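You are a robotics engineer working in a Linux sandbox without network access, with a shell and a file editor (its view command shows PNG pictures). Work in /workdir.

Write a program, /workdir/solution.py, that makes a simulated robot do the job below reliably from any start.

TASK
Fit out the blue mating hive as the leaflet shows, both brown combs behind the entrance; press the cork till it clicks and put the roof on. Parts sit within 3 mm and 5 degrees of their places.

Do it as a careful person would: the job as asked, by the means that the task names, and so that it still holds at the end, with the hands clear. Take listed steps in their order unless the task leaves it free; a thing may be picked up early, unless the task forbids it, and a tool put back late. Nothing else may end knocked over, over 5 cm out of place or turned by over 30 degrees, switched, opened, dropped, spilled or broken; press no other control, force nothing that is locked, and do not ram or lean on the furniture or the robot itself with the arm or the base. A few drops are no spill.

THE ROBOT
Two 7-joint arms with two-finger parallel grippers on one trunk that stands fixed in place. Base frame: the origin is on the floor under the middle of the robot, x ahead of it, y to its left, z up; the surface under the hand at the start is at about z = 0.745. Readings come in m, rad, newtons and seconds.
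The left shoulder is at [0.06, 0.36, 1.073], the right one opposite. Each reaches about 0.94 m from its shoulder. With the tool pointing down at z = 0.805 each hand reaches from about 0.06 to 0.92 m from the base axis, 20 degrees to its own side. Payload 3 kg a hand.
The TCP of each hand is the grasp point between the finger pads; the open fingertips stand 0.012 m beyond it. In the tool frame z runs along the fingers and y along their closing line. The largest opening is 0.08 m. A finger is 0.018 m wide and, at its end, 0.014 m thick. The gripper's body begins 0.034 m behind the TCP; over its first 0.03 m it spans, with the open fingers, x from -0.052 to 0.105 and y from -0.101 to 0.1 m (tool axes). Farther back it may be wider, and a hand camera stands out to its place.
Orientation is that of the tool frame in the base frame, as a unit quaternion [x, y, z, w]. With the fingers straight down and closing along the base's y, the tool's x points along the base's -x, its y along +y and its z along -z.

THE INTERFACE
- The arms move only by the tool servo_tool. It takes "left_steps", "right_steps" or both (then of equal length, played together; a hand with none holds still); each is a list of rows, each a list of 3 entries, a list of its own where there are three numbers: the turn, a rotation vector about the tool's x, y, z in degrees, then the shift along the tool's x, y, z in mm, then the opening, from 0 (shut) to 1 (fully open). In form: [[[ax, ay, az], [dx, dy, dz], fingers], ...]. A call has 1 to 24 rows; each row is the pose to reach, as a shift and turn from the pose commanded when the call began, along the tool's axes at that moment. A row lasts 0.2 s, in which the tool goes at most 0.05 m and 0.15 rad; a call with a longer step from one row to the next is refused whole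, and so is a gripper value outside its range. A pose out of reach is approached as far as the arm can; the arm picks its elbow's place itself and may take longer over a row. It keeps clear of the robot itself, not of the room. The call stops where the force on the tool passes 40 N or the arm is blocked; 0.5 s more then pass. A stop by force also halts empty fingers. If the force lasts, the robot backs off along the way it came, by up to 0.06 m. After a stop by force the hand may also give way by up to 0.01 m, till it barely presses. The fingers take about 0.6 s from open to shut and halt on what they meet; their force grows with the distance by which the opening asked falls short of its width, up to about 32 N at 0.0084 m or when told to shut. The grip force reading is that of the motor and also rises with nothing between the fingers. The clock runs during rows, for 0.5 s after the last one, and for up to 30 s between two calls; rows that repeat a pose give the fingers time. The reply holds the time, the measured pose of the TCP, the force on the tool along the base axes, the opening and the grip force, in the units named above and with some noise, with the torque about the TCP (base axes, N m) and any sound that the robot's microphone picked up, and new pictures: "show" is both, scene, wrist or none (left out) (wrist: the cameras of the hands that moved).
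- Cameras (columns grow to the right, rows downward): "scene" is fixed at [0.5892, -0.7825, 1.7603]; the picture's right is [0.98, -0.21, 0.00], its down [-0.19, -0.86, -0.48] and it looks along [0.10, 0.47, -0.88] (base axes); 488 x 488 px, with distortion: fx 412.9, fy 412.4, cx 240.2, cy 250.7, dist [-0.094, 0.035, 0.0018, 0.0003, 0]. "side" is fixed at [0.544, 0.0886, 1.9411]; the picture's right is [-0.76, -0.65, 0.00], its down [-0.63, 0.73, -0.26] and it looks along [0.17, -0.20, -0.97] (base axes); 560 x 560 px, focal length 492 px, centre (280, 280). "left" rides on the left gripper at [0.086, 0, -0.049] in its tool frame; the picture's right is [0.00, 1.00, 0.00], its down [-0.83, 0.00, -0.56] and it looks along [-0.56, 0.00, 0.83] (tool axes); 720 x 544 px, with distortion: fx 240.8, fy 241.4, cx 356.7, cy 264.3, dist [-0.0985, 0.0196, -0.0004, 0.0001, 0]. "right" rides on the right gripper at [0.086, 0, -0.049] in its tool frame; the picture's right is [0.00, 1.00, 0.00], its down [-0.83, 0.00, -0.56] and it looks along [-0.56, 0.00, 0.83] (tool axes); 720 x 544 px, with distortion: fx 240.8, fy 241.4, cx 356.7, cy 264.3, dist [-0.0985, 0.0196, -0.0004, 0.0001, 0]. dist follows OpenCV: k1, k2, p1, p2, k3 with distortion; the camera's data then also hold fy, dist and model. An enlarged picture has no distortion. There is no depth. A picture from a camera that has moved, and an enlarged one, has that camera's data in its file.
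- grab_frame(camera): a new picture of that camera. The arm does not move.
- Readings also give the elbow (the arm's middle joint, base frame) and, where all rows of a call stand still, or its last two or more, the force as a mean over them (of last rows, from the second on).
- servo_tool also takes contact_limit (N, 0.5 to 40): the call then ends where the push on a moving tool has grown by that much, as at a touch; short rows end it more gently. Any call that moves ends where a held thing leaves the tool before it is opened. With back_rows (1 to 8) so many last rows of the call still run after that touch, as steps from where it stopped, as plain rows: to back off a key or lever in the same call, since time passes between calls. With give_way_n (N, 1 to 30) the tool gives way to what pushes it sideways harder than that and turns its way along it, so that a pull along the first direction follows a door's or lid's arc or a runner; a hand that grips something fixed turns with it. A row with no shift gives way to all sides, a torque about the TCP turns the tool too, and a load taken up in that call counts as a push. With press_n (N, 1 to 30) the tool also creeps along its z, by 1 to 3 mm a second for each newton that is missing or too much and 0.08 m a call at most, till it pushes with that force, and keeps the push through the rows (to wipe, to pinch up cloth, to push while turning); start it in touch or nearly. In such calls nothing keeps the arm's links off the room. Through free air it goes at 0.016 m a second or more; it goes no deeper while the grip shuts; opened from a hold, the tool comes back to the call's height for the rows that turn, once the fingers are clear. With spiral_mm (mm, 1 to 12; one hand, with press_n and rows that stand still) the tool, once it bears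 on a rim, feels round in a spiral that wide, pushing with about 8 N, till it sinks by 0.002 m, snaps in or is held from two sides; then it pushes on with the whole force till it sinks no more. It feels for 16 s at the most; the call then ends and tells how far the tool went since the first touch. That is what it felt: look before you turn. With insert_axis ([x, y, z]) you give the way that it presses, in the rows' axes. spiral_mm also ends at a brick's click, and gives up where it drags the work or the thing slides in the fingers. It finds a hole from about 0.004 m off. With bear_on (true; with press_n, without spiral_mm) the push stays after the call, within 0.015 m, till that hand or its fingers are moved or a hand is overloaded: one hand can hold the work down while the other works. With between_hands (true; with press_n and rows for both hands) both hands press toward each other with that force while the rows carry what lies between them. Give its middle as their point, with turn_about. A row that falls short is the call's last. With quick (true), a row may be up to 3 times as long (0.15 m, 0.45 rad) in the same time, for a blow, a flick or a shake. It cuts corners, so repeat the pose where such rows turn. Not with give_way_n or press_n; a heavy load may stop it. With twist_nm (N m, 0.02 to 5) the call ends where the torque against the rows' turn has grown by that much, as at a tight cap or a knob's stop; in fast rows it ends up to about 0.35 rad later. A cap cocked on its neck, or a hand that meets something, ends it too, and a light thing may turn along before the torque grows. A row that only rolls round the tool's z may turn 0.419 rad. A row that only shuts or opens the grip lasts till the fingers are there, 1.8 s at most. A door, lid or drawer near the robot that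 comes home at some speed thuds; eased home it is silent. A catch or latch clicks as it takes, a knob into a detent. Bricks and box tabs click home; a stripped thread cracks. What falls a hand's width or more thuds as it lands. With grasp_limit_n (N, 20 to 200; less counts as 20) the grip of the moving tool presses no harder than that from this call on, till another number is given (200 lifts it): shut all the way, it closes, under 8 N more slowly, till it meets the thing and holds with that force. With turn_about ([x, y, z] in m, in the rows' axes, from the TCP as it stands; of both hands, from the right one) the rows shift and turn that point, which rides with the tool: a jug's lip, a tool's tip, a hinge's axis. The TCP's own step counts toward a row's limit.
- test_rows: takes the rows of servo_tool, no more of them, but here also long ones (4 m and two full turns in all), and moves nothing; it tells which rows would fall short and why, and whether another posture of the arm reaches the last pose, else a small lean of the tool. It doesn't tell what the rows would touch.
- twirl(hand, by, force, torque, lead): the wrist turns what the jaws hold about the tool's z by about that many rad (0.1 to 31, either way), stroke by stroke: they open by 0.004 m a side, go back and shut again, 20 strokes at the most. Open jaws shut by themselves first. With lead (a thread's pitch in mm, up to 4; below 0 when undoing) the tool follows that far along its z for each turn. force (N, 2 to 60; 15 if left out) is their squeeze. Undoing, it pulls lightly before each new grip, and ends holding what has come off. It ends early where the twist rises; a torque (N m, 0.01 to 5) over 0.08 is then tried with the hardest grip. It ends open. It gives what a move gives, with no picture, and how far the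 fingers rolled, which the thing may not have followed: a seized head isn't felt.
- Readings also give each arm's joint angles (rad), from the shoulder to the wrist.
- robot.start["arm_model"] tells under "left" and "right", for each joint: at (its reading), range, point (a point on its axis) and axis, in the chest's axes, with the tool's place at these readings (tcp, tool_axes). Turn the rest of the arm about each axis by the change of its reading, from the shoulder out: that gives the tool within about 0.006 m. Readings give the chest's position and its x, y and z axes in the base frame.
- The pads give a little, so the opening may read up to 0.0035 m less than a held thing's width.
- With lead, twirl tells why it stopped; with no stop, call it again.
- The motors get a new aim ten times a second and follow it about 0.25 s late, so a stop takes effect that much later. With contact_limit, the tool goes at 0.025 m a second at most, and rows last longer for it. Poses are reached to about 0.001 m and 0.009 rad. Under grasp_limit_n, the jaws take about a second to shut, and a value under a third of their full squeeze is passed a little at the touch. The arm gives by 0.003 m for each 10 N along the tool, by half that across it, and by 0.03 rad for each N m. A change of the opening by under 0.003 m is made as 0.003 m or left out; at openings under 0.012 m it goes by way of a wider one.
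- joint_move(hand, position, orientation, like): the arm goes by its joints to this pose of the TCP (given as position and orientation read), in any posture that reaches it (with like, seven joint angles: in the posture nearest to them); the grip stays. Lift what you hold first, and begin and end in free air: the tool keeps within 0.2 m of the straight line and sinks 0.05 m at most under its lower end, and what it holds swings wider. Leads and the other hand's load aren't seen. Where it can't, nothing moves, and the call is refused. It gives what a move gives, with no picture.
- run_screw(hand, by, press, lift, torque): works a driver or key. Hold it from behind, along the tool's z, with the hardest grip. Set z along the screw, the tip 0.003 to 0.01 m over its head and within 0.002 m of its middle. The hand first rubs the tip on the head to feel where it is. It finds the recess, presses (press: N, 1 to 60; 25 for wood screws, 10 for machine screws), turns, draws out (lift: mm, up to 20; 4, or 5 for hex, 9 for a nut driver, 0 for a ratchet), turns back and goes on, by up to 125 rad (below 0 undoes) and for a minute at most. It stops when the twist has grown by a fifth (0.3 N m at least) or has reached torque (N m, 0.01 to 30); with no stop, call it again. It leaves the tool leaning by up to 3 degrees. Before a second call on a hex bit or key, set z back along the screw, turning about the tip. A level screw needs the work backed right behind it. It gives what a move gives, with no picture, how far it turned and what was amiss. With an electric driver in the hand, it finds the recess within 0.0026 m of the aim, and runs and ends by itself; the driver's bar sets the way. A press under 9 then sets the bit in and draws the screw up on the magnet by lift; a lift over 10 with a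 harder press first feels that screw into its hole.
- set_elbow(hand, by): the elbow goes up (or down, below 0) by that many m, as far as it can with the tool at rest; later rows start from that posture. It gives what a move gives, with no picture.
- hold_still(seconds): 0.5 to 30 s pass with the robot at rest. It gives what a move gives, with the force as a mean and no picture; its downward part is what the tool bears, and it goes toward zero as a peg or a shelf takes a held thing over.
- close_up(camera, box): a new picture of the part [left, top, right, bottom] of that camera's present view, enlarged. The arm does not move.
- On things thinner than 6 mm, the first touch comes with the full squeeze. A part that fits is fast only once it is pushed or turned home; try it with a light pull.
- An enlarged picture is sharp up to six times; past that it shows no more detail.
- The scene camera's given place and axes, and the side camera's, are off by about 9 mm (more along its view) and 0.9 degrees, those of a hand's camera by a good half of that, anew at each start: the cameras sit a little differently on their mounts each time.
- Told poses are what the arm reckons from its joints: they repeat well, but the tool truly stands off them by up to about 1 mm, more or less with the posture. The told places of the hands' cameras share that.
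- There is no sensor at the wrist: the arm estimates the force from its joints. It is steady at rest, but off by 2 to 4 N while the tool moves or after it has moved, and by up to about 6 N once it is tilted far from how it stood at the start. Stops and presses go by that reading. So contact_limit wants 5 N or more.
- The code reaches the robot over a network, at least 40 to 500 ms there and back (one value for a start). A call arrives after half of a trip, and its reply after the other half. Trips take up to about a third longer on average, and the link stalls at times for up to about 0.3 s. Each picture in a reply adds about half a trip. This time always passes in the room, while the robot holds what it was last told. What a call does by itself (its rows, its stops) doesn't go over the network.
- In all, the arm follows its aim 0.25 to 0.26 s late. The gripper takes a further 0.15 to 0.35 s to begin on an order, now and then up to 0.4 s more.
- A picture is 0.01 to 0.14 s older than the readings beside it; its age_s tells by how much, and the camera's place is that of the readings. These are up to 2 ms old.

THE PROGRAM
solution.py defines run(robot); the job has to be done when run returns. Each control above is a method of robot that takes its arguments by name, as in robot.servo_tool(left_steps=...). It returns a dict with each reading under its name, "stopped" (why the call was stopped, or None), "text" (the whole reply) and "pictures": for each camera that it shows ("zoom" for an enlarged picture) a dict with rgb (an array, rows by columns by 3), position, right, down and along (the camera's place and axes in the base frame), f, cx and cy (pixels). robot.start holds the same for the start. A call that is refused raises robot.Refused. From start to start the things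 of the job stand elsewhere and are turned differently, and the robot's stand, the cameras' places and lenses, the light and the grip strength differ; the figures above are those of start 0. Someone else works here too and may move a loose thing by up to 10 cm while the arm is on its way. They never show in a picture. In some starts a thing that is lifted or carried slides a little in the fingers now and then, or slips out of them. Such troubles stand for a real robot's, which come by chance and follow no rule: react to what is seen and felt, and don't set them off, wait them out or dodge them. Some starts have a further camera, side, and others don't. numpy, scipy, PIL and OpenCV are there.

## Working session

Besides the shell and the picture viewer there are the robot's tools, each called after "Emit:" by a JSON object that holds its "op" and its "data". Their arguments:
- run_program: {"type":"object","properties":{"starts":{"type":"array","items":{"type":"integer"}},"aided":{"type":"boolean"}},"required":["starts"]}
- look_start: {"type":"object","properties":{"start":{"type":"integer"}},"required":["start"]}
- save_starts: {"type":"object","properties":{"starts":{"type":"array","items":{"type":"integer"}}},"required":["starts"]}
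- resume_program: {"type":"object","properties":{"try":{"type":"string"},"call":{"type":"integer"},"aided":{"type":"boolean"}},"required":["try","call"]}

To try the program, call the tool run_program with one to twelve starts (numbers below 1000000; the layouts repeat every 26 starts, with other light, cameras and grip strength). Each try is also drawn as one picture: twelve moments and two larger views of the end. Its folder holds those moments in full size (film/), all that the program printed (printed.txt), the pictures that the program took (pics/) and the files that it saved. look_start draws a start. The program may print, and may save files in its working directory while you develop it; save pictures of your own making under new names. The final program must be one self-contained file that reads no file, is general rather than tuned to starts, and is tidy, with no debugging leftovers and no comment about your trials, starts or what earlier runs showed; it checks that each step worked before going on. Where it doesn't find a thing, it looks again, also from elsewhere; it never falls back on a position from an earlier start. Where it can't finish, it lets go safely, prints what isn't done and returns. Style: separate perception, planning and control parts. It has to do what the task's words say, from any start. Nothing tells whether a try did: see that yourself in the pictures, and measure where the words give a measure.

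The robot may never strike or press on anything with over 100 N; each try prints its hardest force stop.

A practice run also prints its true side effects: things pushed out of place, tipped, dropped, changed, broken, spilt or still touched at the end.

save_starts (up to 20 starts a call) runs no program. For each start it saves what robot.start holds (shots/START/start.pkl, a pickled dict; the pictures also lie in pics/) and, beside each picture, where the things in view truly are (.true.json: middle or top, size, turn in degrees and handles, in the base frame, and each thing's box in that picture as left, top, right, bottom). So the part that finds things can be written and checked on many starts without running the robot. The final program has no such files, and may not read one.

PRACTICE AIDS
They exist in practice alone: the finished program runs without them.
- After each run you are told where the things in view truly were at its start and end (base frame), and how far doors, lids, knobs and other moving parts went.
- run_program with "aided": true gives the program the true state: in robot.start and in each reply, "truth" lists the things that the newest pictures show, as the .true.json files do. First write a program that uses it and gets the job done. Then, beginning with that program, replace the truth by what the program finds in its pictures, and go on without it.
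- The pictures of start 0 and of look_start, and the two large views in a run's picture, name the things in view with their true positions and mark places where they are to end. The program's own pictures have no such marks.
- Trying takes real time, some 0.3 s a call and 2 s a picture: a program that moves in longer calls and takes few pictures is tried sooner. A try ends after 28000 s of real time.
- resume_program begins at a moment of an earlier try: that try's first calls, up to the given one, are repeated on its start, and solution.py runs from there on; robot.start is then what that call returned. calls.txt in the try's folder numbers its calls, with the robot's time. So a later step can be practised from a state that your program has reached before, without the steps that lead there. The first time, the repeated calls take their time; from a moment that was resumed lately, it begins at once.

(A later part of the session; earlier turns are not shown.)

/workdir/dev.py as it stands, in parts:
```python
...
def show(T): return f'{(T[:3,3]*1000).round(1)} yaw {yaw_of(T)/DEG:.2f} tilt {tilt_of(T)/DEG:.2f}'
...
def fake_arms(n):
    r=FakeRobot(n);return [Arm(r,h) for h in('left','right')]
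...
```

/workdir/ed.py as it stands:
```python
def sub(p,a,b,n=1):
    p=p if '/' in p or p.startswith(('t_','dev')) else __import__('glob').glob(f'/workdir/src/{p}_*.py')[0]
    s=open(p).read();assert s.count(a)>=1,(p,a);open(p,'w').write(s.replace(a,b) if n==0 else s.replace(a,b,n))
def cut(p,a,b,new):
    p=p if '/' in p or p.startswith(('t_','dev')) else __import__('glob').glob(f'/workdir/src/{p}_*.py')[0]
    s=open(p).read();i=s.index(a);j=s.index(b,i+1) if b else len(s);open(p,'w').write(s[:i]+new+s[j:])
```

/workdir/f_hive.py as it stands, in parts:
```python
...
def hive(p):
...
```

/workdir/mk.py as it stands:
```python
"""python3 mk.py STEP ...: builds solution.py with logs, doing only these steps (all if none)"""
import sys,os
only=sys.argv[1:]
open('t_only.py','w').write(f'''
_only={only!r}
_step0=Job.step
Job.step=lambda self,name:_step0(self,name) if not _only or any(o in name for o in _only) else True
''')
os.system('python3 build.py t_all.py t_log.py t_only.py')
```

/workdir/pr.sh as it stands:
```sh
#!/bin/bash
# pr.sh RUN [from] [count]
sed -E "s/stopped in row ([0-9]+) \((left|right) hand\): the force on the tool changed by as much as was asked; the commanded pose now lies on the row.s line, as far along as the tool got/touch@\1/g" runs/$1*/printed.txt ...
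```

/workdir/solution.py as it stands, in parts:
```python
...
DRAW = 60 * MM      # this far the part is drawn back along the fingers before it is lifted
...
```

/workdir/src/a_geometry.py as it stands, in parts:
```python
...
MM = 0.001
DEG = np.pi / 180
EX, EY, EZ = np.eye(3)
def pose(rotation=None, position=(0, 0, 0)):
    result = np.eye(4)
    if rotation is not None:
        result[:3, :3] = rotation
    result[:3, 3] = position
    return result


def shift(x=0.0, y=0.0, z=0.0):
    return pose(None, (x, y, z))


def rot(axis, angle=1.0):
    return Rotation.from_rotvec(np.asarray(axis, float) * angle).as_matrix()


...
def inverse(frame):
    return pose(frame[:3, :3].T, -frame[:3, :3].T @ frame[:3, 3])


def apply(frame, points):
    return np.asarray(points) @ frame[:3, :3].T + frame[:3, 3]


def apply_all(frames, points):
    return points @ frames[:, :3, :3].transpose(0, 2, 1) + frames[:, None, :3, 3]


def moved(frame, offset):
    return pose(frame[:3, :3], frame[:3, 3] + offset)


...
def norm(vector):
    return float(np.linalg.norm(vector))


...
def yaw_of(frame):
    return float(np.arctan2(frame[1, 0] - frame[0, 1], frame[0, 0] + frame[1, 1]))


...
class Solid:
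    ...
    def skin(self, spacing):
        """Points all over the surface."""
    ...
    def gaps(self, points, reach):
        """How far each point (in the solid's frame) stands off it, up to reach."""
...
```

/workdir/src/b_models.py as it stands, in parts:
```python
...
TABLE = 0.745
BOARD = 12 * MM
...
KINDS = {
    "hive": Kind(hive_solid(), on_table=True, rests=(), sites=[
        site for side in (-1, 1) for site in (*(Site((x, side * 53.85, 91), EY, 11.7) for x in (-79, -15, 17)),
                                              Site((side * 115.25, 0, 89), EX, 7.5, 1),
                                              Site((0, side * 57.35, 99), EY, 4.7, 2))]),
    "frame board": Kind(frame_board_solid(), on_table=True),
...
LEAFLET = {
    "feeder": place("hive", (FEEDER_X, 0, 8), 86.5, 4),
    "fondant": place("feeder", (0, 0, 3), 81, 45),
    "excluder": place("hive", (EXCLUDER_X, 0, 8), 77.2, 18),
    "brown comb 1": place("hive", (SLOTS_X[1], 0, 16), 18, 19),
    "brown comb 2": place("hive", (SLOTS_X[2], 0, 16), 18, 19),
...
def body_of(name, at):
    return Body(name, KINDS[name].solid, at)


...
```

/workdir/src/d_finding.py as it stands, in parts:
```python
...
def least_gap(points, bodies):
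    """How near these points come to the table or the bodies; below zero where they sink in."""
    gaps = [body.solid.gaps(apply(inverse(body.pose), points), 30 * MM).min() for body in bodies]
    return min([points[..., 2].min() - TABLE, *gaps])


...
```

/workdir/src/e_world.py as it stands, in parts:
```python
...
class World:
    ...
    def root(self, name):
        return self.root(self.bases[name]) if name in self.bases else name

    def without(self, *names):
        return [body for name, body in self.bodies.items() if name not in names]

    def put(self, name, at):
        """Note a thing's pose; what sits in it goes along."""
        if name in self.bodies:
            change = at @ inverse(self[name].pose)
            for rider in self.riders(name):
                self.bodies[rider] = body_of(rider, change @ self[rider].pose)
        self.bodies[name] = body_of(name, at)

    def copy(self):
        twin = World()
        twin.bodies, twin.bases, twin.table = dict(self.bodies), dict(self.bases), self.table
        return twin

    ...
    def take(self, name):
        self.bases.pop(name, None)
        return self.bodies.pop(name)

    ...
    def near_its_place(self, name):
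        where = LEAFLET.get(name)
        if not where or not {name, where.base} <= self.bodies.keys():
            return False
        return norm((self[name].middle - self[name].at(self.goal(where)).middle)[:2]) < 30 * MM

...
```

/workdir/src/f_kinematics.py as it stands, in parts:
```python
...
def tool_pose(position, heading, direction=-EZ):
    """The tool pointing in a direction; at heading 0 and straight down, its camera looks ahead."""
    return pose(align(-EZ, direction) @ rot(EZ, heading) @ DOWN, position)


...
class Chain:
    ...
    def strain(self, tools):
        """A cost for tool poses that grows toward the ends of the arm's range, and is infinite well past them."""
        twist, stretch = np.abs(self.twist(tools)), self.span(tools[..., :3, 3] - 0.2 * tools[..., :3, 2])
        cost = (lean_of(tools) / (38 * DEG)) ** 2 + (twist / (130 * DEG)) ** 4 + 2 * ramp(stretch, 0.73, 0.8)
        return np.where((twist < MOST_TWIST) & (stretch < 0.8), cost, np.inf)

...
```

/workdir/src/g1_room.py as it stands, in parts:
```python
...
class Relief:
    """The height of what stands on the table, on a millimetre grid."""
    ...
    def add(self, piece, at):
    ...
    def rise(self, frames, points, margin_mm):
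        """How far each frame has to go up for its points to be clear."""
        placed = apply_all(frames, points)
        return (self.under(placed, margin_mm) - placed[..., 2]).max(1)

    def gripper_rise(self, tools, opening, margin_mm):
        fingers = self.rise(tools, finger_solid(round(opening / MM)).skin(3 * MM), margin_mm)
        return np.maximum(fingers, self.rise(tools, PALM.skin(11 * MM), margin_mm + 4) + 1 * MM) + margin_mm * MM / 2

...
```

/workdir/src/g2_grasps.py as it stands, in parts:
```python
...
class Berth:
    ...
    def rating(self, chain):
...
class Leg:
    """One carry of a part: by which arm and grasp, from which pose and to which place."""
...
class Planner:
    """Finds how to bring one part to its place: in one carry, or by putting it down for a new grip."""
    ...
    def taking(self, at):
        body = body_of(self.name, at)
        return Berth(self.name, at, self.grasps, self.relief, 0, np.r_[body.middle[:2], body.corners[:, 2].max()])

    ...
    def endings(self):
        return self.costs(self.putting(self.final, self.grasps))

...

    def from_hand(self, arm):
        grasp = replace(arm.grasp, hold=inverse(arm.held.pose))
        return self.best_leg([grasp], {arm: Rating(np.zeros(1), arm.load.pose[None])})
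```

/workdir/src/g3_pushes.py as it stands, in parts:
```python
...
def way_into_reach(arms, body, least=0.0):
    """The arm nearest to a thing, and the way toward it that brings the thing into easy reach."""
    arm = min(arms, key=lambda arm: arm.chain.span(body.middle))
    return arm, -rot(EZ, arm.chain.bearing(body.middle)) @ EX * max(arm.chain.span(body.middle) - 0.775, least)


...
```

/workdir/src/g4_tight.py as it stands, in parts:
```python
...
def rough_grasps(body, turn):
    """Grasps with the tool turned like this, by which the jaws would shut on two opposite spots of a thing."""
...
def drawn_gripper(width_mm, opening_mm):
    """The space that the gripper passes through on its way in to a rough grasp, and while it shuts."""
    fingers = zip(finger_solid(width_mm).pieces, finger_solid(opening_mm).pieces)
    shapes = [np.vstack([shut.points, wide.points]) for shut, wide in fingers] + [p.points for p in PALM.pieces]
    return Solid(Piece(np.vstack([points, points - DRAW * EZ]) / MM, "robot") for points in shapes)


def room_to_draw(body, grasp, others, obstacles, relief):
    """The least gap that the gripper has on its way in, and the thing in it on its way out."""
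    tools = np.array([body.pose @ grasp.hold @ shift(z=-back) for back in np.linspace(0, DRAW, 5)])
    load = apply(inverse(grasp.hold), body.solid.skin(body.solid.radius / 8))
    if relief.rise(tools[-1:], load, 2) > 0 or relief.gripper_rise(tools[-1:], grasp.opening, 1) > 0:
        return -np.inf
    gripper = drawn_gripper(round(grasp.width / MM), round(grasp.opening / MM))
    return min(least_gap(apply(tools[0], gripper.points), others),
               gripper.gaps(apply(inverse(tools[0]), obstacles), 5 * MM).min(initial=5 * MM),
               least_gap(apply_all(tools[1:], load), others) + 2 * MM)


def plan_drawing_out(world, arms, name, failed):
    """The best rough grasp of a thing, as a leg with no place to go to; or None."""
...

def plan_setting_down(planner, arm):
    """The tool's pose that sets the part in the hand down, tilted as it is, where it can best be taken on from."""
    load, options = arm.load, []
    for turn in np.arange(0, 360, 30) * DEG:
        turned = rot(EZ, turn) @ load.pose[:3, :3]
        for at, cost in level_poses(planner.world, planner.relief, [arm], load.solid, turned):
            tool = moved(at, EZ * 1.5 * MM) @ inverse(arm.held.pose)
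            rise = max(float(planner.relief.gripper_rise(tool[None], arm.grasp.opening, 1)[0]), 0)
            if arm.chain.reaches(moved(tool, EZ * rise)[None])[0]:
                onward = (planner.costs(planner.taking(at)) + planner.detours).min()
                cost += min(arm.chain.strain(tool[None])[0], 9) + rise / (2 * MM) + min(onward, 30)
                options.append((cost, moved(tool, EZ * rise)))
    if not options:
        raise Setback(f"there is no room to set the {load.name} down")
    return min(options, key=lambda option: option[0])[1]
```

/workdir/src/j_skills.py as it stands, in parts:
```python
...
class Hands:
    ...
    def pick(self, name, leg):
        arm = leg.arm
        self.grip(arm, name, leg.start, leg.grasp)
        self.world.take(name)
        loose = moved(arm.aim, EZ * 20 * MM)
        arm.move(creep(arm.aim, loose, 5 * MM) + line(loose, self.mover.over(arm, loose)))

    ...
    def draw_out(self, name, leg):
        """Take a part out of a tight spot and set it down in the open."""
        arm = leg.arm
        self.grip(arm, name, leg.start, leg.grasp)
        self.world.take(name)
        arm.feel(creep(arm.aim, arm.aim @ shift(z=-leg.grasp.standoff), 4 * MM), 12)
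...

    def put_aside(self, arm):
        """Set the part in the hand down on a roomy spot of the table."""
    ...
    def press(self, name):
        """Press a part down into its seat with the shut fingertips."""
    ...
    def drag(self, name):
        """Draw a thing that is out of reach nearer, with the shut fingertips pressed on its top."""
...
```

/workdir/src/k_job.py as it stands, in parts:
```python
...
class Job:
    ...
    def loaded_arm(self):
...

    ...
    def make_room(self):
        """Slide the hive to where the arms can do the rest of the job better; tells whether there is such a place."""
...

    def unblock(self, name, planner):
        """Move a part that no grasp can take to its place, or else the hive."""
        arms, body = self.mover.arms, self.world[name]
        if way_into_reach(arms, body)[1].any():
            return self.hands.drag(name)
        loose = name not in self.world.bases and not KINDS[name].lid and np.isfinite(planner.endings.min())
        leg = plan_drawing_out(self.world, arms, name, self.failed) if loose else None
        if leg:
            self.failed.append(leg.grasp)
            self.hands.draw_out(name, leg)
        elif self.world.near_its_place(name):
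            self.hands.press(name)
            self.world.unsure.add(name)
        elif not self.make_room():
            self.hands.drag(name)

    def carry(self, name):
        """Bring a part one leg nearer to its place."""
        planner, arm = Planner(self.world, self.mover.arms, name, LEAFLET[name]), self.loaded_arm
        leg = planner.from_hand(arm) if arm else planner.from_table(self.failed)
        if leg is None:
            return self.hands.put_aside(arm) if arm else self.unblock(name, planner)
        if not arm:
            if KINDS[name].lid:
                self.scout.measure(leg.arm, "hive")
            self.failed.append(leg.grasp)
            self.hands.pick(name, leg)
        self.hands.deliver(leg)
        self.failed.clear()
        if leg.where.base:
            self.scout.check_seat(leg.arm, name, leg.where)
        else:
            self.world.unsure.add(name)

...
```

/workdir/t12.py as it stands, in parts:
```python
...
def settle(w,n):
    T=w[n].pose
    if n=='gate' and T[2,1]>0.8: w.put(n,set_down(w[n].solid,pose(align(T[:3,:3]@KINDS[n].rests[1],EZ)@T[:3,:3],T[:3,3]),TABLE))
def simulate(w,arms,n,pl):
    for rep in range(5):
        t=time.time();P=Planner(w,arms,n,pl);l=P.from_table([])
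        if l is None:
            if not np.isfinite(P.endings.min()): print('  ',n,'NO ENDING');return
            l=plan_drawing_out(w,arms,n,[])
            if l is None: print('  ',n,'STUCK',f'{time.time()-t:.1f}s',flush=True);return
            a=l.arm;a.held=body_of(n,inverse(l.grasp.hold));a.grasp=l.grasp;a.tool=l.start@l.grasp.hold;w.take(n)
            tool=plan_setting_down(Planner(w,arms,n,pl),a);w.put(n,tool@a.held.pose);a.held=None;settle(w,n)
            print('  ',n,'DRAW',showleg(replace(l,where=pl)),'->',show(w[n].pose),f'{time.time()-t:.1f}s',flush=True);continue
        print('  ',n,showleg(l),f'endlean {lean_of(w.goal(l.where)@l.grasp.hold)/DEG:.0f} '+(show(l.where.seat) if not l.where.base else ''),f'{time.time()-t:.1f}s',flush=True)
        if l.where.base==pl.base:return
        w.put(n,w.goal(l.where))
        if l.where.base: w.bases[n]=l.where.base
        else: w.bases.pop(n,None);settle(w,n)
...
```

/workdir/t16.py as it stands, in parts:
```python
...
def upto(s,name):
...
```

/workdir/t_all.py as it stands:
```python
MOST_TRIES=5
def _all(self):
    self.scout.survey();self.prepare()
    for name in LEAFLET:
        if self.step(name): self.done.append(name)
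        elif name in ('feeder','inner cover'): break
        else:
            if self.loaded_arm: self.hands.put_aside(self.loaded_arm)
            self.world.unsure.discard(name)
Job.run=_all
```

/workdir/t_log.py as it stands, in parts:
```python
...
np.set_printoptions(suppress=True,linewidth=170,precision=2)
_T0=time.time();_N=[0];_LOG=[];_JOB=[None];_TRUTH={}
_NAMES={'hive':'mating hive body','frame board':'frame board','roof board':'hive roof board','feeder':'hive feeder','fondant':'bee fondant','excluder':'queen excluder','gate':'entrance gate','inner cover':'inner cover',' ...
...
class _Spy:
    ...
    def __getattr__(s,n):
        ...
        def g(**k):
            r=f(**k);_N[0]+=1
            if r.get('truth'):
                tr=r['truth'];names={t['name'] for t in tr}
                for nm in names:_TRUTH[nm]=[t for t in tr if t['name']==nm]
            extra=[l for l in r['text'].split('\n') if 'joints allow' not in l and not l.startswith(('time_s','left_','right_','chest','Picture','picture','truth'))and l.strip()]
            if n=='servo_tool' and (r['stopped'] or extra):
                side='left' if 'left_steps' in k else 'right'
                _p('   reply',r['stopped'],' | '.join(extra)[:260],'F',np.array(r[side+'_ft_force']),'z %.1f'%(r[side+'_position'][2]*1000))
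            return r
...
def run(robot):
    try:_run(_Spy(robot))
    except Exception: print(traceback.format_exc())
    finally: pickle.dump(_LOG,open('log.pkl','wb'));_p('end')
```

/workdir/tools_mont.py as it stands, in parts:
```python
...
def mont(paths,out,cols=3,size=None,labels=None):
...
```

```bash
cd /workdir && sed -i 's/KINDS\[n\].rests\[1\]/KINDS[n].rests[2]/' t12.py && (timeout 550 python3 t12.py 2 0 9 5 > v/a.txt 2>&1 &) ; cd /workdir && cat > t17.py <<'E'
from t16 import *
for s in map(int,sys.argv[1:]):
    name='cell holder';w=upto(s,name);arms=fake_arms(s);body=w[name];others=w.without(name);relief=Relief(others);rack=yaw_of(w['frame board'].pose);rows=[]
    others=[o for o in others if norm(o.middle-body.middle)<o.solid.radius+.25]
    OB={o.name:apply(o.pose,o.solid.skin(5*MM)) for o in others};OB={k:v[(v[:,2]>TABLE+BOARD+2*MM)&(np.linalg.norm(v-body.middle,axis=1)<.25)] for k,v in OB.items()}
    Bi=inverse(w['frame board'].pose)
    for heading,lean in itertools.product((60,75,90,105,120,240,255,285,300),range(-42,43,6)):
        turn=tool_pose(body.middle,rack+heading*DEG)@pose(rot(EY,lean*DEG))
        st=arms[1].chain.strain(turn[None])[0]
        if not np.isfinite(st): continue
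        for g in rough_grasps(body,turn):
            tools=np.array([body.pose@g.hold@shift(z=-b) for b in np.linspace(0,DRAW,5)]);G=drawn_gripper(round(g.width/MM),round(g.opening/MM))
            a=least_gap(apply(tools[0],G.points),others)
            if a<-2*MM: continue
            gs=[(G.gaps(apply(inverse(tools[0]),v),5*MM),v) for v in OB.values() if len(v)];gg,v=min(gs,key=lambda x:x[0].min());p=v[gg.argmin()]
            load=apply(inverse(g.hold),body.solid.skin(body.solid.radius/8));c=least_gap(apply_all(tools[1:],load),others)+2*MM
            r1=relief.gripper_rise(tools[-1:],g.opening,1)[0];r2=relief.rise(tools[-1:],load,2)[0]
            rows.append((-min(a,gg.min()),f'hd {heading} lean {lean} w {g.width/MM:.0f} c {g.cost:.1f} tcp {(apply(Bi,tools[0][:3,3])*1000).round()} pts {a/MM:.1f} obs {gg.min()/MM:.1f} at {(apply(Bi,p)*1000).round()} tool {(apply(inverse(tools[0]),p)*1000).round()} load {c/MM:.1f} rise {r1/MM:.0f} {r2/MM:.0f}'))
    print(s,len(rows));[print(r[1]) for r in sorted(rows)[:10]]
E
python3 t17.py 7 8; sleep 30; cat v/a.txt
```

```text
7 568
hd 90 lean -24 w 23 c 2.6 tcp [-3. -9. 42.] pts 2.2 obs 3.5 at [-105.  -38.   62.] tool [ 18. 101. -30.] load -0.5 rise -36 -22
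hd 255 lean 36 w 24 c 1.9 tcp [ -4. -11.  39.] pts 4.9 obs -0.1 at [-107.  -30.   60.] tool [-24. -94. -44.] load -4.8 rise -27 -15
hd 75 lean -36 w 24 c 1.9 tcp [ -4. -11.  39.] pts 0.6 obs -0.1 at [ -49. -122.   18.] tool [109.  15. -53.] load -4.8 rise -27 -15
hd 255 lean 36 w 24 c 1.3 tcp [-4. -9. 37.] pts 3.3 obs -1.4 at [-84.   7.  77.] tool [ 20. -82. -35.] load -4.8 rise -26 -15
hd 75 lean -36 w 24 c 1.3 tcp [-4. -9. 37.] pts 0.0 obs -1.4 at [-84.   7.  77.] tool [-20.  82. -35.] load -4.8 rise -26 -15
hd 75 lean -36 w 24 c 1.9 tcp [-4. -9. 40.] pts 0.1 obs -1.4 at [-84.   7.  82.] tool [-21.  82. -38.] load -4.8 rise -29 -15
hd 255 lean 36 w 24 c 1.9 tcp [-4. -9. 40.] pts 6.1 obs -1.4 at [-84.   7.  82.] tool [ 21. -82. -38.] load -4.8 rise -29 -15
hd 75 lean -36 w 24 c 1.9 tcp [ -4. -12.  38.] pts 1.0 obs -2.0 at [-107.  -30.   60.] tool [ 22.  94. -44.] load -4.8 rise -26 -15
hd 255 lean 36 w 24 c 1.9 tcp [ -4. -12.  38.] pts 3.8 obs -2.0 at [-107.  -30.   60.] tool [-22. -94. -44.] load -4.8 rise -26 -15
hd 75 lean -36 w 24 c 1.2 tcp [-3. -8. 38.] pts 0.4 obs -2.0 at [-84.   7.  82.] tool [-21.  82. -40.] load -4.8 rise -27 -15
8 915
hd 90 lean -30 w 24 c 2.0 tcp [-4.  5. 41.] pts -0.5 obs 0.2 at [-104.  -31.   61.] tool [ 22.  99. -35.] load 7.1 rise -34 -56
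hd 90 lean -30 w 24 c 1.2 tcp [-4.  6. 39.] pts -0.7 obs -0.4 at [-104.  -31.   61.] tool [ 22.  99. -37.] load 7.1 rise -32 -56
hd 90 lean -36 w 24 c 1.8 tcp [-4.  8. 43.] pts 0.2 obs -1.3 at [-104.  -31.   61.] tool [ 21.  99. -38.] load 7.1 rise -31 -53
hd 90 lean -30 w 24 c 2.0 tcp [-4.  7. 42.] pts -1.4 obs -1.1 at [-84.   7.  82.] tool [-20.  80. -35.] load 7.1 rise -37 -56
hd 90 lean -30 w 24 c 0.4 tcp [-4.  7. 38.] pts -1.7 obs -1.0 at [-104.  -31.   61.] tool [ 22.  99. -39.] load 7.1 rise -32 -56
hd 90 lean -36 w 24 c 1.0 tcp [-4.  9. 41.] pts 0.6 obs -1.9 at [-104.  -31.   61.] tool [ 21.  99. -40.] load 7.1 rise -30 -53
hd 90 lean -30 w 24 c 0.2 tcp [-4.  8. 36.] pts -1.9 obs -2.3 at [95.  7. 77.] tool [-19. -99. -37.] load 7.1 rise -30 -56
hd 90 lean -30 w 24 c 0.2 tcp [-4.  7. 35.] pts -0.9 obs -2.7 at [-104.  -31.   61.] tool [ 20.  99. -41.] load 7.1 rise -27 -56
hd 90 lean -30 w 24 c 0.4 tcp [-4.  6. 37.] pts -0.5 obs -2.7 at [-104.  -31.   61.] tool [ 20.  99. -39.] load 7.1 rise -29 -56
hd 90 lean -36 w 24 c 0.3 tcp [-4. 12. 38.] pts -1.8 obs -2.7 at [-104.  -31.   61.] tool [ 21.  99. -44.] load 7.1 rise -28 -53
== 2 [ 675. -150.  745.] yaw -6.72 tilt 0.00
   feeder r c=0.0 w=3 tcp=[24, 0, 78] lean=0 hd=-1 -> hive endlean 0  0.6s
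   fondant r c=6.3 w=36 tcp=[0, 0, 63] lean=3 hd=-1 -> feeder endlean 0  0.4s
   gate r c=27.8 w=52 tcp=[17, 7, 26] lean=25 hd=174 -> None endlean 38 [ 664.2 -619.2  758.8] yaw -135.00 tilt 65.00 3.9s
   gate r c=13.7 w=40 tcp=[0, 6, 48] lean=20 hd=-45 -> frame board endlean 45  3.5s
   gate r c=1.6 w=16 tcp=[0, -15, 49] lean=30 hd=-1 -> hive endlean 30  0.1s
   cell holder r c=0.3 w=13 tcp=[0, 0, 46] lean=2 hd=15 -> inner cover endlean 0  1.8s
== 0 [707.2 -47.2 745. ] yaw 115.61 tilt 0.00
   fondant r c=6.3 w=36 tcp=[0, 0, 63] lean=1 hd=-3 -> feeder endlean 0  0.3s
   gate DRAW r c=2.1 w=43 tcp=[0, 12, 8] lean=6 hd=93 -> hive -> [ 685.4 -230.3  746.8] yaw -68.61 tilt 65.00 9.8s
   gate r c=15.7 w=40 tcp=[0, 4, 49] lean=35 hd=21 -> frame board endlean 30  3.4s
   gate r c=5.8 w=16 tcp=[0, -12, 50] lean=0 hd=3 -> hive endlean 0  0.1s
   cell holder r c=0.3 w=13 tcp=[0, 0, 46] lean=2 hd=45 -> inner cover endlean 0  2.1s
== 9 [ 748.7 -115.8  745. ] yaw -4.58 tilt 0.00
   feeder r c=1.4 w=3 tcp=[24, 0, 78] lean=15 hd=48 -> hive endlean 15  0.3s
   fondant r c=8.5 w=36 tcp=[0, -1, 63] lean=15 hd=3 -> feeder endlean 15  0.3s
   gate DRAW r c=0.8 w=40 tcp=[0, 6, 53] lean=0 hd=-12 -> hive -> [ 685.6 -486.9  746.8] yaw -72.09 tilt 65.00 6.7s
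   gate r c=12.4 w=40 tcp=[0, 4, 49] lean=35 hd=18 -> frame board endlean 30  3.5s
   gate r c=2.5 w=16 tcp=[0, -14, 50] lean=15 hd=3 -> hive endlean 15  0.1s
== 5 [ 690. -120.  745.] yaw 2.25 tilt 0.00
   feeder r c=0.1 w=3 tcp=[24, 0, 78] lean=0 hd=5 -> hive endlean 0  0.2s
   fondant r c=7.0 w=36 tcp=[0, 0, 63] lean=2 hd=5 -> feeder endlean 0  0.2s
```

```bash
cd /workdir && python3 - <<'E'
from ed import *
sub('g4','least_gap(apply_all(tools[1:], load), others) + 2 * MM)','least_gap(apply_all(tools[1:], load), others) + 3.5 * MM)')
sub('g4','''def plan_setting_down(''','''def plan_clearing(world, arms, name, failed, cost):
    """A neighbour without which the part could be drawn out at well below this cost, and a leg that lifts it."""
    loose = [other for other in LEAFLET if other != name and other in world.bodies and not KINDS[other].lid
             and world.root(other) != "hive" and norm(world[other].middle - world[name].middle) < 0.16]
    for other in sorted(loose, key=lambda other: norm(world[other].middle - world[name].middle))[:3]:
        trial = world.copy()
        trial.take(other)
        leg = plan_drawing_out(trial, arms, name, failed)
        lift = leg and leg.cost < cost - 2 and Planner(world, arms, other, LEAFLET[other]).lifting()
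        if lift:
            return other, lift
    return None


def plan_setting_down(''')
sub('g2','''    def from_hand(self, arm):''','''    def lifting(self):
        """The easiest way to take the part up, as a leg with no place to go to; or None."""
        berth = self.taking(self.world[self.name].pose)
        legs = [Leg(hold.cost.min(), arm, self.grasps[hold.cost.argmin()], hold.twin[hold.cost.argmin()], None)
                for arm in self.arms for hold in [berth.rating(arm.chain)]]
        return min((leg for leg in legs if np.isfinite(leg.cost)), key=lambda leg: leg.cost, default=None)

    def from_hand(self, arm):''')
cut('k','    def unblock(','    def carry(','''    def dig_out(self, name):
        """Draw a part out of a tight spot, or lift away what hems it in; tells whether there is a way to."""
        world, arms = self.world, self.mover.arms
        leg = plan_drawing_out(world, arms, name, self.failed)
        cost = leg.cost if leg else np.inf
        clearing = plan_clearing(world, arms, name, self.failed, cost) if cost > 4 else None
        if clearing:
            self.hands.pick(*clearing)
            self.hands.put_aside(clearing[1].arm)
        elif leg:
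            self.failed.append(leg.grasp)
            self.hands.draw_out(name, leg)
        return bool(clearing or leg)

    def unblock(self, name, planner):
        """Move a part that no grasp can take to its place, or else the hive."""
        world = self.world
        loose = name not in world.bases and not KINDS[name].lid and np.isfinite(planner.endings.min())
        if way_into_reach(self.mover.arms, world[name])[1].any():
            self.hands.drag(name)
        elif loose and self.dig_out(name):
            return
        elif world.near_its_place(name):
            self.hands.press(name)
            world.unsure.add(name)
        elif not self.make_room():
            self.hands.drag(name)

''')
sub('k','''        planner, arm = Planner(self.world, self.mover.arms, name, LEAFLET[name]), self.loaded_arm
''','''        if self.loaded_arm and self.loaded_arm.held.name != name:
            self.hands.put_aside(self.loaded_arm)
        planner, arm = Planner(self.world, self.mover.arms, name, LEAFLET[name]), self.loaded_arm
''')
sub('/workdir/t12.py','''            if l is None: print('  ',n,'STUCK',''','''            c=l.cost if l else np.inf;cl=plan_clearing(w,arms,n,[],c) if c>4 else None
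            if cl:
                o,l=cl;a=l.arm;a.held=body_of(o,inverse(l.grasp.hold));a.grasp=l.grasp;a.tool=l.start@l.grasp.hold;w.take(o)
                tool=plan_setting_down(Planner(w,arms,o,LEAFLET[o]),a);w.put(o,moved(tool@a.held.pose,-1.5*MM*EZ));a.held=None
                print('  ',n,f'{c:.1f} CLEAR',o,show(w[o].pose),f'{time.time()-t:.1f}s',flush=True);continue
            if l is None: print('  ',n,'STUCK',''')
E
(timeout 550 python3 t12.py 8 > v/a.txt 2>&1 &) ; timeout 500 python3 t12.py 7; sleep 45; cat v/a.txt
```

```text
== 7 [ 705. -180.  745.] yaw 1.02 tilt 0.00
   feeder r c=0.0 w=3 tcp=[24, 0, 78] lean=1 hd=7 -> hive endlean 0  0.8s
   fondant r c=6.9 w=36 tcp=[0, 0, 63] lean=3 hd=3 -> feeder endlean 0  0.6s
   cell holder DRAW r c=5.0 w=23 tcp=[-6, 14, 42] lean=24 hd=2 -> inner cover -> [736.4  52.5 749.3] yaw -30.00 tilt 73.49 29.4s
   cell holder l c=3.9 w=13 tcp=[0, -6, 47] lean=31 hd=-86 -> inner cover endlean 45  0.3s
== 8 [690. -45. 745.] yaw 86.98 tilt 0.00
   feeder r c=0.4 w=3 tcp=[24, 0, 78] lean=1 hd=94 -> hive endlean 0  0.7s
   fondant r c=6.9 w=36 tcp=[0, -1, 63] lean=15 hd=24 -> feeder endlean 15  0.7s
   gate r c=27.0 w=52 tcp=[15, 8, 26] lean=20 hd=-9 -> None endlean 29 [ 724.2 -529.2  758.8] yaw -135.00 tilt 65.00 4.7s
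   gate r c=21.3 w=40 tcp=[0, 6, 48] lean=20 hd=-45 -> None endlean 20 [ 724.2 -490.8  758.8] yaw -45.00 tilt 65.00 4.2s
   gate r c=13.7 w=40 tcp=[0, 4, 49] lean=35 hd=45 -> frame board endlean 30  4.2s
   gate r c=3.8 w=16 tcp=[0, -12, 50] lean=0 hd=-1 -> hive endlean 0  0.1s
   cell holder inf CLEAR cork [ 705.2 -509.9  757.1] yaw 105.00 tilt 0.86 42.3s
   cell holder DRAW r c=2.5 w=24 tcp=[5, -1, 37] lean=36 hd=179 -> inner cover -> [ 714.5 -261.9  749.5] yaw -100.18 tilt 73.82 15.3s
```

```bash
cd /workdir && python3 - <<'E'
from ed import *
sub('t_log.py',"            if r.get('truth'):","            if 'left_position' in r:_J.append((_N[0],n,r['time_s'],[(r[s+'_position'],r[s+'_orientation'],r[s+'_joint angles'],r[s+'_elbow'],r[s+'_width']) for s in('left','right')]))\n            if r.get('truth'):")
sub('t_log.py',"_T0=time.time();","_J=[];_T0=time.time();")
sub('t_log.py',"finally: pickle.dump(_LOG,open('log.pkl','wb'));","finally: pickle.dump(_LOG,open('log.pkl','wb'));pickle.dump(_J,open('joints.pkl','wb'));")
sub('t_log.py',"finally:","finally:\n        print('\\n'*3+' '*3000);")
E
cat > br.sh <<'E'
#!/bin/bash
# br.sh RUN: only the telling lines
./pr.sh $1 1 2000 ${2:-170} | grep -vE '\] (pin|share) |follow .* True|calibrate -> .* True|\] grip ->|^ *$|\] load .* 0\.[4-9]|^\[2[0-9] .*locate .* 0\.[5-9]|insert -> True|SEAT .* off [01]\.|step ====' 
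E
chmod +x br.sh; python3 mk.py
```

```text
2710 lines
```

Emit:
{"op": "run_program", "data": {"starts": [8], "aided": true}}

```text
start 8: the program ran to its end; ended at 1102 s after 437 calls; force stops 0; side effects: none; picture: runs/019_start8/film.png
truly, at the start (base frame, m): mating hive body middle [0.832, -0.11, 0.795], turned 107.0 degrees; yellow foundation frame middle [0.845, -0.426, 0.804], turned -90.0 degrees; brown comb frame middle [0.845, -0.555, 0.804], turned -90.0 degrees; brown comb frame middle [0.845, -0.383, 0.804], turned -90.0 degrees; yellow foundation frame middle [0.845, -0.469, 0.804], turned -90.0 degrees; yellow foundation frame middle [0.845, -0.512, 0.804], turned -90.0 degrees; queen excluder middle [0.845, -0.331, 0.799], turned -90.0 degrees; hive feeder middle [0.73, -0.563, 0.799], turned 5.0 degrees; bee fondant middle [0.676, -0.46, 0.79], turned 114.0 degrees; entrance gate middle [0.632, -0.392, 0.754], turned 173.0 degrees; inner cover middle [0.738, 0.255, 0.767], turned 75.0 degrees; queen cell holder middle [0.777, -0.432, 0.766], turned -134.0 degrees; hive roof middle [0.92, 0.27, 0.788], turned -90.0 degrees; feed hole cork middle [0.735, -0.335, 0.794], turned -90.0 degrees
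truly, at the end (base frame, m): mating hive body middle [0.702, -0.06, 0.795], turned 87.0 degrees; yellow foundation frame middle [0.691, -0.059, 0.799], turned -93.0 degrees; brown comb frame middle [0.687, -0.123, 0.799], turned 87.0 degrees; brown comb frame middle [0.69, -0.091, 0.799], turned -93.0 degrees; yellow foundation frame middle [0.686, -0.155, 0.799], turned -93.0 degrees; yellow foundation frame middle [0.691, -0.027, 0.799], turned -93.0 degrees; queen excluder middle [0.692, -0.008, 0.795], turned -93.0 degrees; hive feeder middle [0.693, 0.026, 0.795], turned -93.0 degrees; bee fondant middle [0.689, 0.03, 0.79], turned 87.0 degrees; entrance gate middle [0.712, -0.516, 0.762], turned -141.0 degrees; inner cover middle [0.69, -0.059, 0.849], turned 87.0 degrees; queen cell holder middle [0.686, -0.106, 0.838], turned -18.0 degrees; hive roof middle [0.69, -0.059, 0.862], turned -93.0 degrees; feed hole cork middle [0.741, -0.255, 0.758], turned -160.0 degrees; frame board middle [0.78, -0.445, 0.79], turned -90.0 degrees
                                                                                                                                                                                                                                                                                                                                                                                                                                                                                                                                                                                                                                                                                                                                                                                                                                                                                                                                                                                                                                                                                                                                                                                                                                                                                                                                                                                            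                                                                                                                                                                                                                                                                                                                                                                                                                                                                                                                                                                                                                                                                                                                                                                                                                                                                                                                                                                                                                                                                                                                                                                                       
[437 1930s] end
```

```bash
cd /workdir && sed -i "s/print('\\\\n'\*3+' '\*3000);/print('\\\\n'*2500);/" t_log.py && grep -n "finally" -A1 t_log.py; ./br.sh 019
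```

```text
119:    finally:
120-        print('\n'*2500); pickle.dump(_LOG,open('log.pkl','wb'));pickle.dump(_J,open('joints.pkl','wb'));_p('end')
[24 101s] from_table -> r c=0.4 w=12 tcp=[-15, 54, 92] lean=0 hd=107 to None lean=0 hd=87
[24 116s] slide r c=0.4 w=12 tcp=[-15, 54, 92] lean=0 hd=107 to None lean=0 hd=87 [ 0.69 -0.06] 87
[37 190s] locate hive 0.86  [702. -61. 794.] yaw 87  true[-1.1  0.2 -0.8] tilt 1/0
[37 190s] from_table -> r c=0.2 w=3 tcp=[24, 0, 78] lean=0 hd=95 to hive lean=1 hd=-3
[53 252s] from_table -> r c=6.8 w=36 tcp=[0, 0, 63] lean=1 hd=24 to feeder lean=1 hd=-3
[67 303s] from_table -> r c=4.1 w=4 tcp=[0, 1, 81] lean=15 hd=0 to hive lean=15 hd=-3
[84 364s] from_table -> r c=2.3 w=18 tcp=[0, 2, 80] lean=15 hd=-0 to hive lean=15 hd=177
[103 429s] from_table -> r c=3.8 w=18 tcp=[0, -1, 77] lean=14 hd=-0 to hive lean=15 hd=-3
[121 484s] from_table -> r c=4.7 w=18 tcp=[0, 2, 80] lean=15 hd=0 to hive lean=15 hd=-3
[138 539s] from_table -> r c=3.9 w=18 tcp=[0, -1, 77] lean=15 hd=-0 to hive lean=15 hd=-3
[155 594s] from_table -> r c=4.2 w=18 tcp=[0, 1, 77] lean=15 hd=0 to hive lean=15 hd=-3
[178 675s] locate gate 0.81  [ 631. -392.  753.] yaw 174  true[ 0.   0.1 -0.7] tilt 82/82
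[178 679s] from_table -> r c=26.8 w=52 tcp=[15, 8, 26] lean=16 hd=-8 to None lean=29 hd=42
[188 723s]    reply touch@20 touch@20 F [-3.4  0.5  4.2] z 786.4
gate: the right hand touched something on its way down
[189 731s] from_hand -> r c=25.5 w=52 tcp=[16, 7, 26] lean=29 hd=41 to None lean=29 hd=41
[193 755s]    reply touch@21 touch@21 F [-2.   0.8  4.1] z 786.1
gate: the right hand touched something on its way down
[194 763s] from_hand -> r c=25.5 w=52 tcp=[16, 8, 26] lean=29 hd=41 to None lean=29 hd=41
[198 786s]    reply touch@21 touch@21 F [-1.8  1.4  4.9] z 786.2
gate: the right hand touched something on its way down
[199 793s] from_hand -> r c=25.5 w=52 tcp=[16, 8, 26] lean=29 hd=40 to None lean=29 hd=41
[203 816s]    reply touch@21 touch@21 F [-1.5  2.   2.9] z 786.3
gate: the right hand touched something on its way down
[204 824s] from_hand -> r c=25.5 w=52 tcp=[16, 7, 26] lean=29 hd=41 to None lean=29 hd=41
[208 847s]    reply touch@21 touch@21 F [-2.6  2.1  3.7] z 786.4
gate: the right hand touched something on its way down
[209 850s] put_aside gate
[214 883s] from_table -> l c=1.1 w=14 tcp=[3, 0, 22] lean=15 hd=-105 to hive lean=15 hd=-93
[232 938s] insert -> False above seat [ 1.4 -0.5 10.7] [0.  0.3 0.2] F [ 0.8  3.1 -2.2]
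[244 965s] locate cell holder 0.76  [ 776. -431.  768.] yaw 137  true[-0.9  0.6  1.5] tilt 81/74
[244 965s] from_table -> NONE
[249 1010s] put_aside cork
[259 1105s] locate cork 0.93  [ 720. -239.  759.] yaw 164  true[-0.6  0.4  0.6] tilt 0/0
[259 1105s] from_table -> NONE
[259 1110s] draw_out c=3.4 w=24 lean=36 hd=179
[265 1140s] put_aside cell holder
[275 1203s] locate cell holder 0.74  [ 819. -220.  756.] yaw 158  true[-0.8  0.3  1.6] tilt 74/73
[275 1215s] from_table -> r c=20.4 w=24 tcp=[0, -5, 33] lean=1 hd=142 to None lean=29 hd=-53
[296 1299s] locate cell holder 0.82  [753. 185. 768.] yaw -82  true[-1.2 -0.2  1.5] tilt 79/73
[296 1299s] from_table -> l c=5.7 w=13 tcp=[0, 5, 47] lean=43 hd=88 to inner cover lean=37 hd=-45
[312 1358s] from_table -> r c=1.0 w=30 tcp=[0, -2, 27] lean=15 hd=75 to inner cover lean=15 hd=60
cork: the jaws missed the cork
[324 1390s] locate cork 0.49  [ 781. -205.  761.] yaw -1  true[-1.5 -0.   0.8] tilt 7/90
[324 1390s] from_table -> r c=0.9 w=30 tcp=[0, 2, 27] lean=9 hd=105 to inner cover lean=15 hd=60
cork: the jaws missed the cork
[335 1415s] locate cork 0.46  [ 788. -201.  755.] yaw 2  true[ 3.   1.6 -5.2] tilt 13/90
[335 1415s] from_table -> r c=2.7 w=30 tcp=[0, 2, 27] lean=2 hd=1 to inner cover lean=15 hd=135
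[348 1461s]    reply touch@10 touch@10 F [-1.2 -1.9  1.6] z 865.0
[349 1464s] insert -> False above seat [-0.6 -0.9 18.4] [-0.2  0.3  0.1] F [-1.  -0.8 -0.6]
[354 1480s]    reply touch@9 touch@9 F [ 0.  -1.5  0.8] z 865.6
[355 1482s] insert -> False above seat [-0.2 -0.9 17.3] [-0.3 -0.4  0.1] F [ 1.  -0.3 -0.1]
[360 1496s]    reply touch@9 touch@9 F [-0.4 -0.2  1.9] z 866.0
[361 1498s] insert -> False above seat [ 0.8 -0.6 16.7] [-0.2  0.2 -0.3] F [ 0.4 -2.   0.3]
cork: the cork has shifted in the fingers
[365 1532s] from_hand -> r c=10.1 w=30 tcp=[-1, 6, 20] lean=26 hd=135 to None lean=26 hd=-45
[374 1604s]    reply touch@8 touch@8 F [-0.7  2.9  0.7] z 769.4
[375 1606s] insert -> False above seat [-0.3 -0.6  6.2] [ 0.2 -0.  -0. ] F [-0.5  2.5  1.4]
[379 1618s]    reply touch@8 touch@8 F [-0.2  2.1  1.9] z 769.4
[380 1620s] insert -> False above seat [ 0.3 -0.8  5.9] [ 0.  -0.  -0.1] F [-0.6  2.9  1.9]
[385 1635s] insert -> False above seat [-1.3 -0.6  6. ] [-0.  -0.2 -0.1] F [-1.4  2.5  1.9]
cork: the right arm did not get there: out of reach
[389 1671s] from_hand -> r c=11.3 w=30 tcp=[-1, 7, 18] lean=26 hd=-44 to None lean=27 hd=-44
cork: the right arm did not get there: out of reach
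[397 1733s] put_aside cork
[402 1816s] from_table -> NONE
[402 1816s] drag roof
[406 1828s]    reply touch@11 touch@11 F [ 0.  -0.2  1.2] z 817.8
[415 1858s] locate roof 0.81  [842. 280. 787.] yaw 91  true[-0.4 -0.5 -0.6] tilt 1/0
[415 1858s] from_table -> l c=4.7 w=16 tcp=[-1, 0, 58] lean=15 hd=-88 to hive lean=15 hd=-93
Not done: gate, cork
[437 1930s] end
```

```bash
cd /workdir && ./pr.sh 019 1 2000 170 | awk -F'[][ ]' '$2>=244 && $2<=346' | grep -v pin; python3 - <<'E'
import glob,numpy as np
from PIL import Image
from tools_mont import mont
fs=[f for f in sorted(glob.glob('runs/019_start8/o*.jpg')) if 250<=int(f.split('/o')[1][:3])<=340 and ('cork' in f or 'cellh' in f)]
print([f.split('/')[-1] for f in fs])
fs=[f for f in fs if any(k in f for k in('o257','o261','o273','o275','o277','o314','o322','o324'))]
mont([np.array(Image.open(f)) for f in fs[:8]],'v/m.png',4,400,[f.split('/')[-1] for f in fs[:8]])
E
```

```text
[244 965s] locate cell holder 0.76  [ 776. -431.  768.] yaw 137  true[-0.9  0.6  1.5] tilt 81/74
[244 965s] from_table -> NONE
[246 1001s] follow cork True 0.92/568 [0.7 0.6 0.6] [ 1.   0.3 -0.5]  true[-0.6 -0.4  0.3] tilt 0/0
[248 1007s] grip -> width 28.6 F [-1.5  0.7  2.2]
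[249 1010s] put_aside cork
[259 1105s] locate cork 0.93  [ 720. -239.  759.] yaw 164  true[-0.6  0.4  0.6] tilt 0/0
[259 1105s] from_table -> NONE
[259 1110s] draw_out c=3.4 w=24 lean=36 hd=179
[261 1122s] follow cell holder True 0.83/449 [ 0.  -0.3  0.2] [-0.4  1.2 -0.2]  true[-0.7  0.6  2.1] tilt 80/74
[264 1133s] grip -> width 22.6 F [-1.  -0.3  2.4]
[265 1140s] put_aside cell holder
[275 1203s] locate cell holder 0.74  [ 819. -220.  756.] yaw 158  true[-0.8  0.3  1.6] tilt 74/73
[275 1215s] from_table -> r c=20.4 w=24 tcp=[0, -5, 33] lean=1 hd=142 to None lean=29 hd=-53
[277 1230s] follow cell holder True 0.79/699 [ 0.3 -0.7 -1. ] [-1.2 -3.1 -0.1]  true[-1.1  1.1  0.5] tilt 78/73
[280 1240s] grip -> width 22.6 F [-2.2 -0.2  1.8]
[285 1262s] load cell holder 0.74/476 [3.1 0.1 1.8] [ 0.1  5.4 -0.3]  true[-2.4  1.5  0.8] tilt 70/71
[287 1273s] load cell holder 0.67/433 [ 0.5 -0.  -0.8] [ 0.1 -0.4  0.1]  true[-3.   2.2  0.9] tilt 75/76
[289 1279s] insert -> True above seat [ 4.2 -7.9  3.1] [-0.3  0.4 -0. ] F [-1.6 -0.2  1.2]
[296 1299s] locate cell holder 0.82  [753. 185. 768.] yaw -82  true[-1.2 -0.2  1.5] tilt 79/73
[296 1299s] from_table -> l c=5.7 w=13 tcp=[0, 5, 47] lean=43 hd=88 to inner cover lean=37 hd=-45
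[298 1306s] follow cell holder True 0.71/608 [ 1.5 -0.3  0.6] [ 0.2 -0.6  0.5]  true[-1.6  0.2  2.8] tilt 79/73
[301 1314s] grip -> width 12.5 F [-0.5  1.5 -1. ]
[305 1331s] follow hive True 0.91/235 [-0.4  0.7 -0.3] [-0.   0.  -0.1]  true[-1.2  0.1 -0.1] tilt 0/0
[307 1340s] load cell holder 0.70/769 [2.4 0.2 5.9] [-0.2 -3.6  0.1]  true[-2.1 -0.  -0.1] tilt 4/5
[309 1351s] insert -> True above seat [ 0.3 -0.3  0.3] [-0.2 -0.2 -0.1] F [0.7 1.8 0.1]
[312 1357s] follow hive True 0.77/122 [-0.2 -0.1  0.1] [ 0.1 -0.   0. ]  true[-1.  -0.1  0. ] tilt 0/0
[312 1358s] SEAT cell holder 0.81/343 off 1.8mm 3.7deg [-0.5 -2.8 -1. ] [-3.7 -0.3 -0.9]  true[-1.1 -1.4 -0.1] tilt 4/0
[312 1358s] step =========== cork [ 0.9  0.6 -0.2] [-1.1  0.4  0.8]
[312 1358s] from_table -> r c=1.0 w=30 tcp=[0, -2, 27] lean=15 hd=75 to inner cover lean=15 hd=60
[315 1367s] follow cork True 0.93/573 [-0.   0.4 -0.2] [-0.6 -0.2 -0.2]  true[-0.7 -0.1  0.4] tilt 1/0
[324 1390s] locate cork 0.49  [ 781. -205.  761.] yaw -1  true[-1.5 -0.   0.8] tilt 7/90
[324 1390s] from_table -> r c=0.9 w=30 tcp=[0, 2, 27] lean=9 hd=105 to inner cover lean=15 hd=60
[326 1395s] follow cork True 0.42/591 [ 2.3  0.4 -1.8] [ 0.5  0.9 -0.9]  true[ 1.2  0.1 -0.8] tilt 6/90
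[335 1415s] locate cork 0.46  [ 788. -201.  755.] yaw 2  true[ 3.   1.6 -5.2] tilt 13/90
[335 1415s] from_table -> r c=2.7 w=30 tcp=[0, 2, 27] lean=2 hd=1 to inner cover lean=15 hd=135
[337 1420s] follow cork True 0.51/574 [ 0.4  0.1 -0.3] [ 0.6  0.9 -1.9]  true[ 3.6  1.6 -5.4] tilt 13/90
[340 1426s] grip -> width 30.7 F [-1.1  0.8  1.1]
[344 1440s] follow hive True 0.78/223 [-0.4 -1.6  0.6] [-0.   0.1  0.1]  true[ 0.5 -0.5  0.6] tilt 0/0
[346 1450s] load cork 0.48/706 [-1.9 -0.2 -3.9] [-0.1 -9.4 -0. ]  true[-3.2  2.6 -3.5] tilt 10/102
['o257_lcork.jpg', 'o259_lcork.jpg', 'o261_fcellholder.jpg', 'o273_lcellholder.jpg', 'o275_lcellholder.jpg', 'o277_fcellholder.jpg', 'o285_hcellholder.jpg', 'o287_hcellholder.jpg', 'o294_lcellholder.jpg', 'o296_lcellholder.jpg', 'o298_fcellholder.jpg', 'o305_hcellholder.jpg', 'o307_hcellholder.jpg', 'o312_scellholder.jpg', 'o315_fcork.jpg', 'o322_lcork.jpg', 'o324_lcork.jpg', 'o326_fcork.jpg', 'o333_lcork.jpg', 'o335_lcork.jpg', 'o337_fcork.jpg']
```

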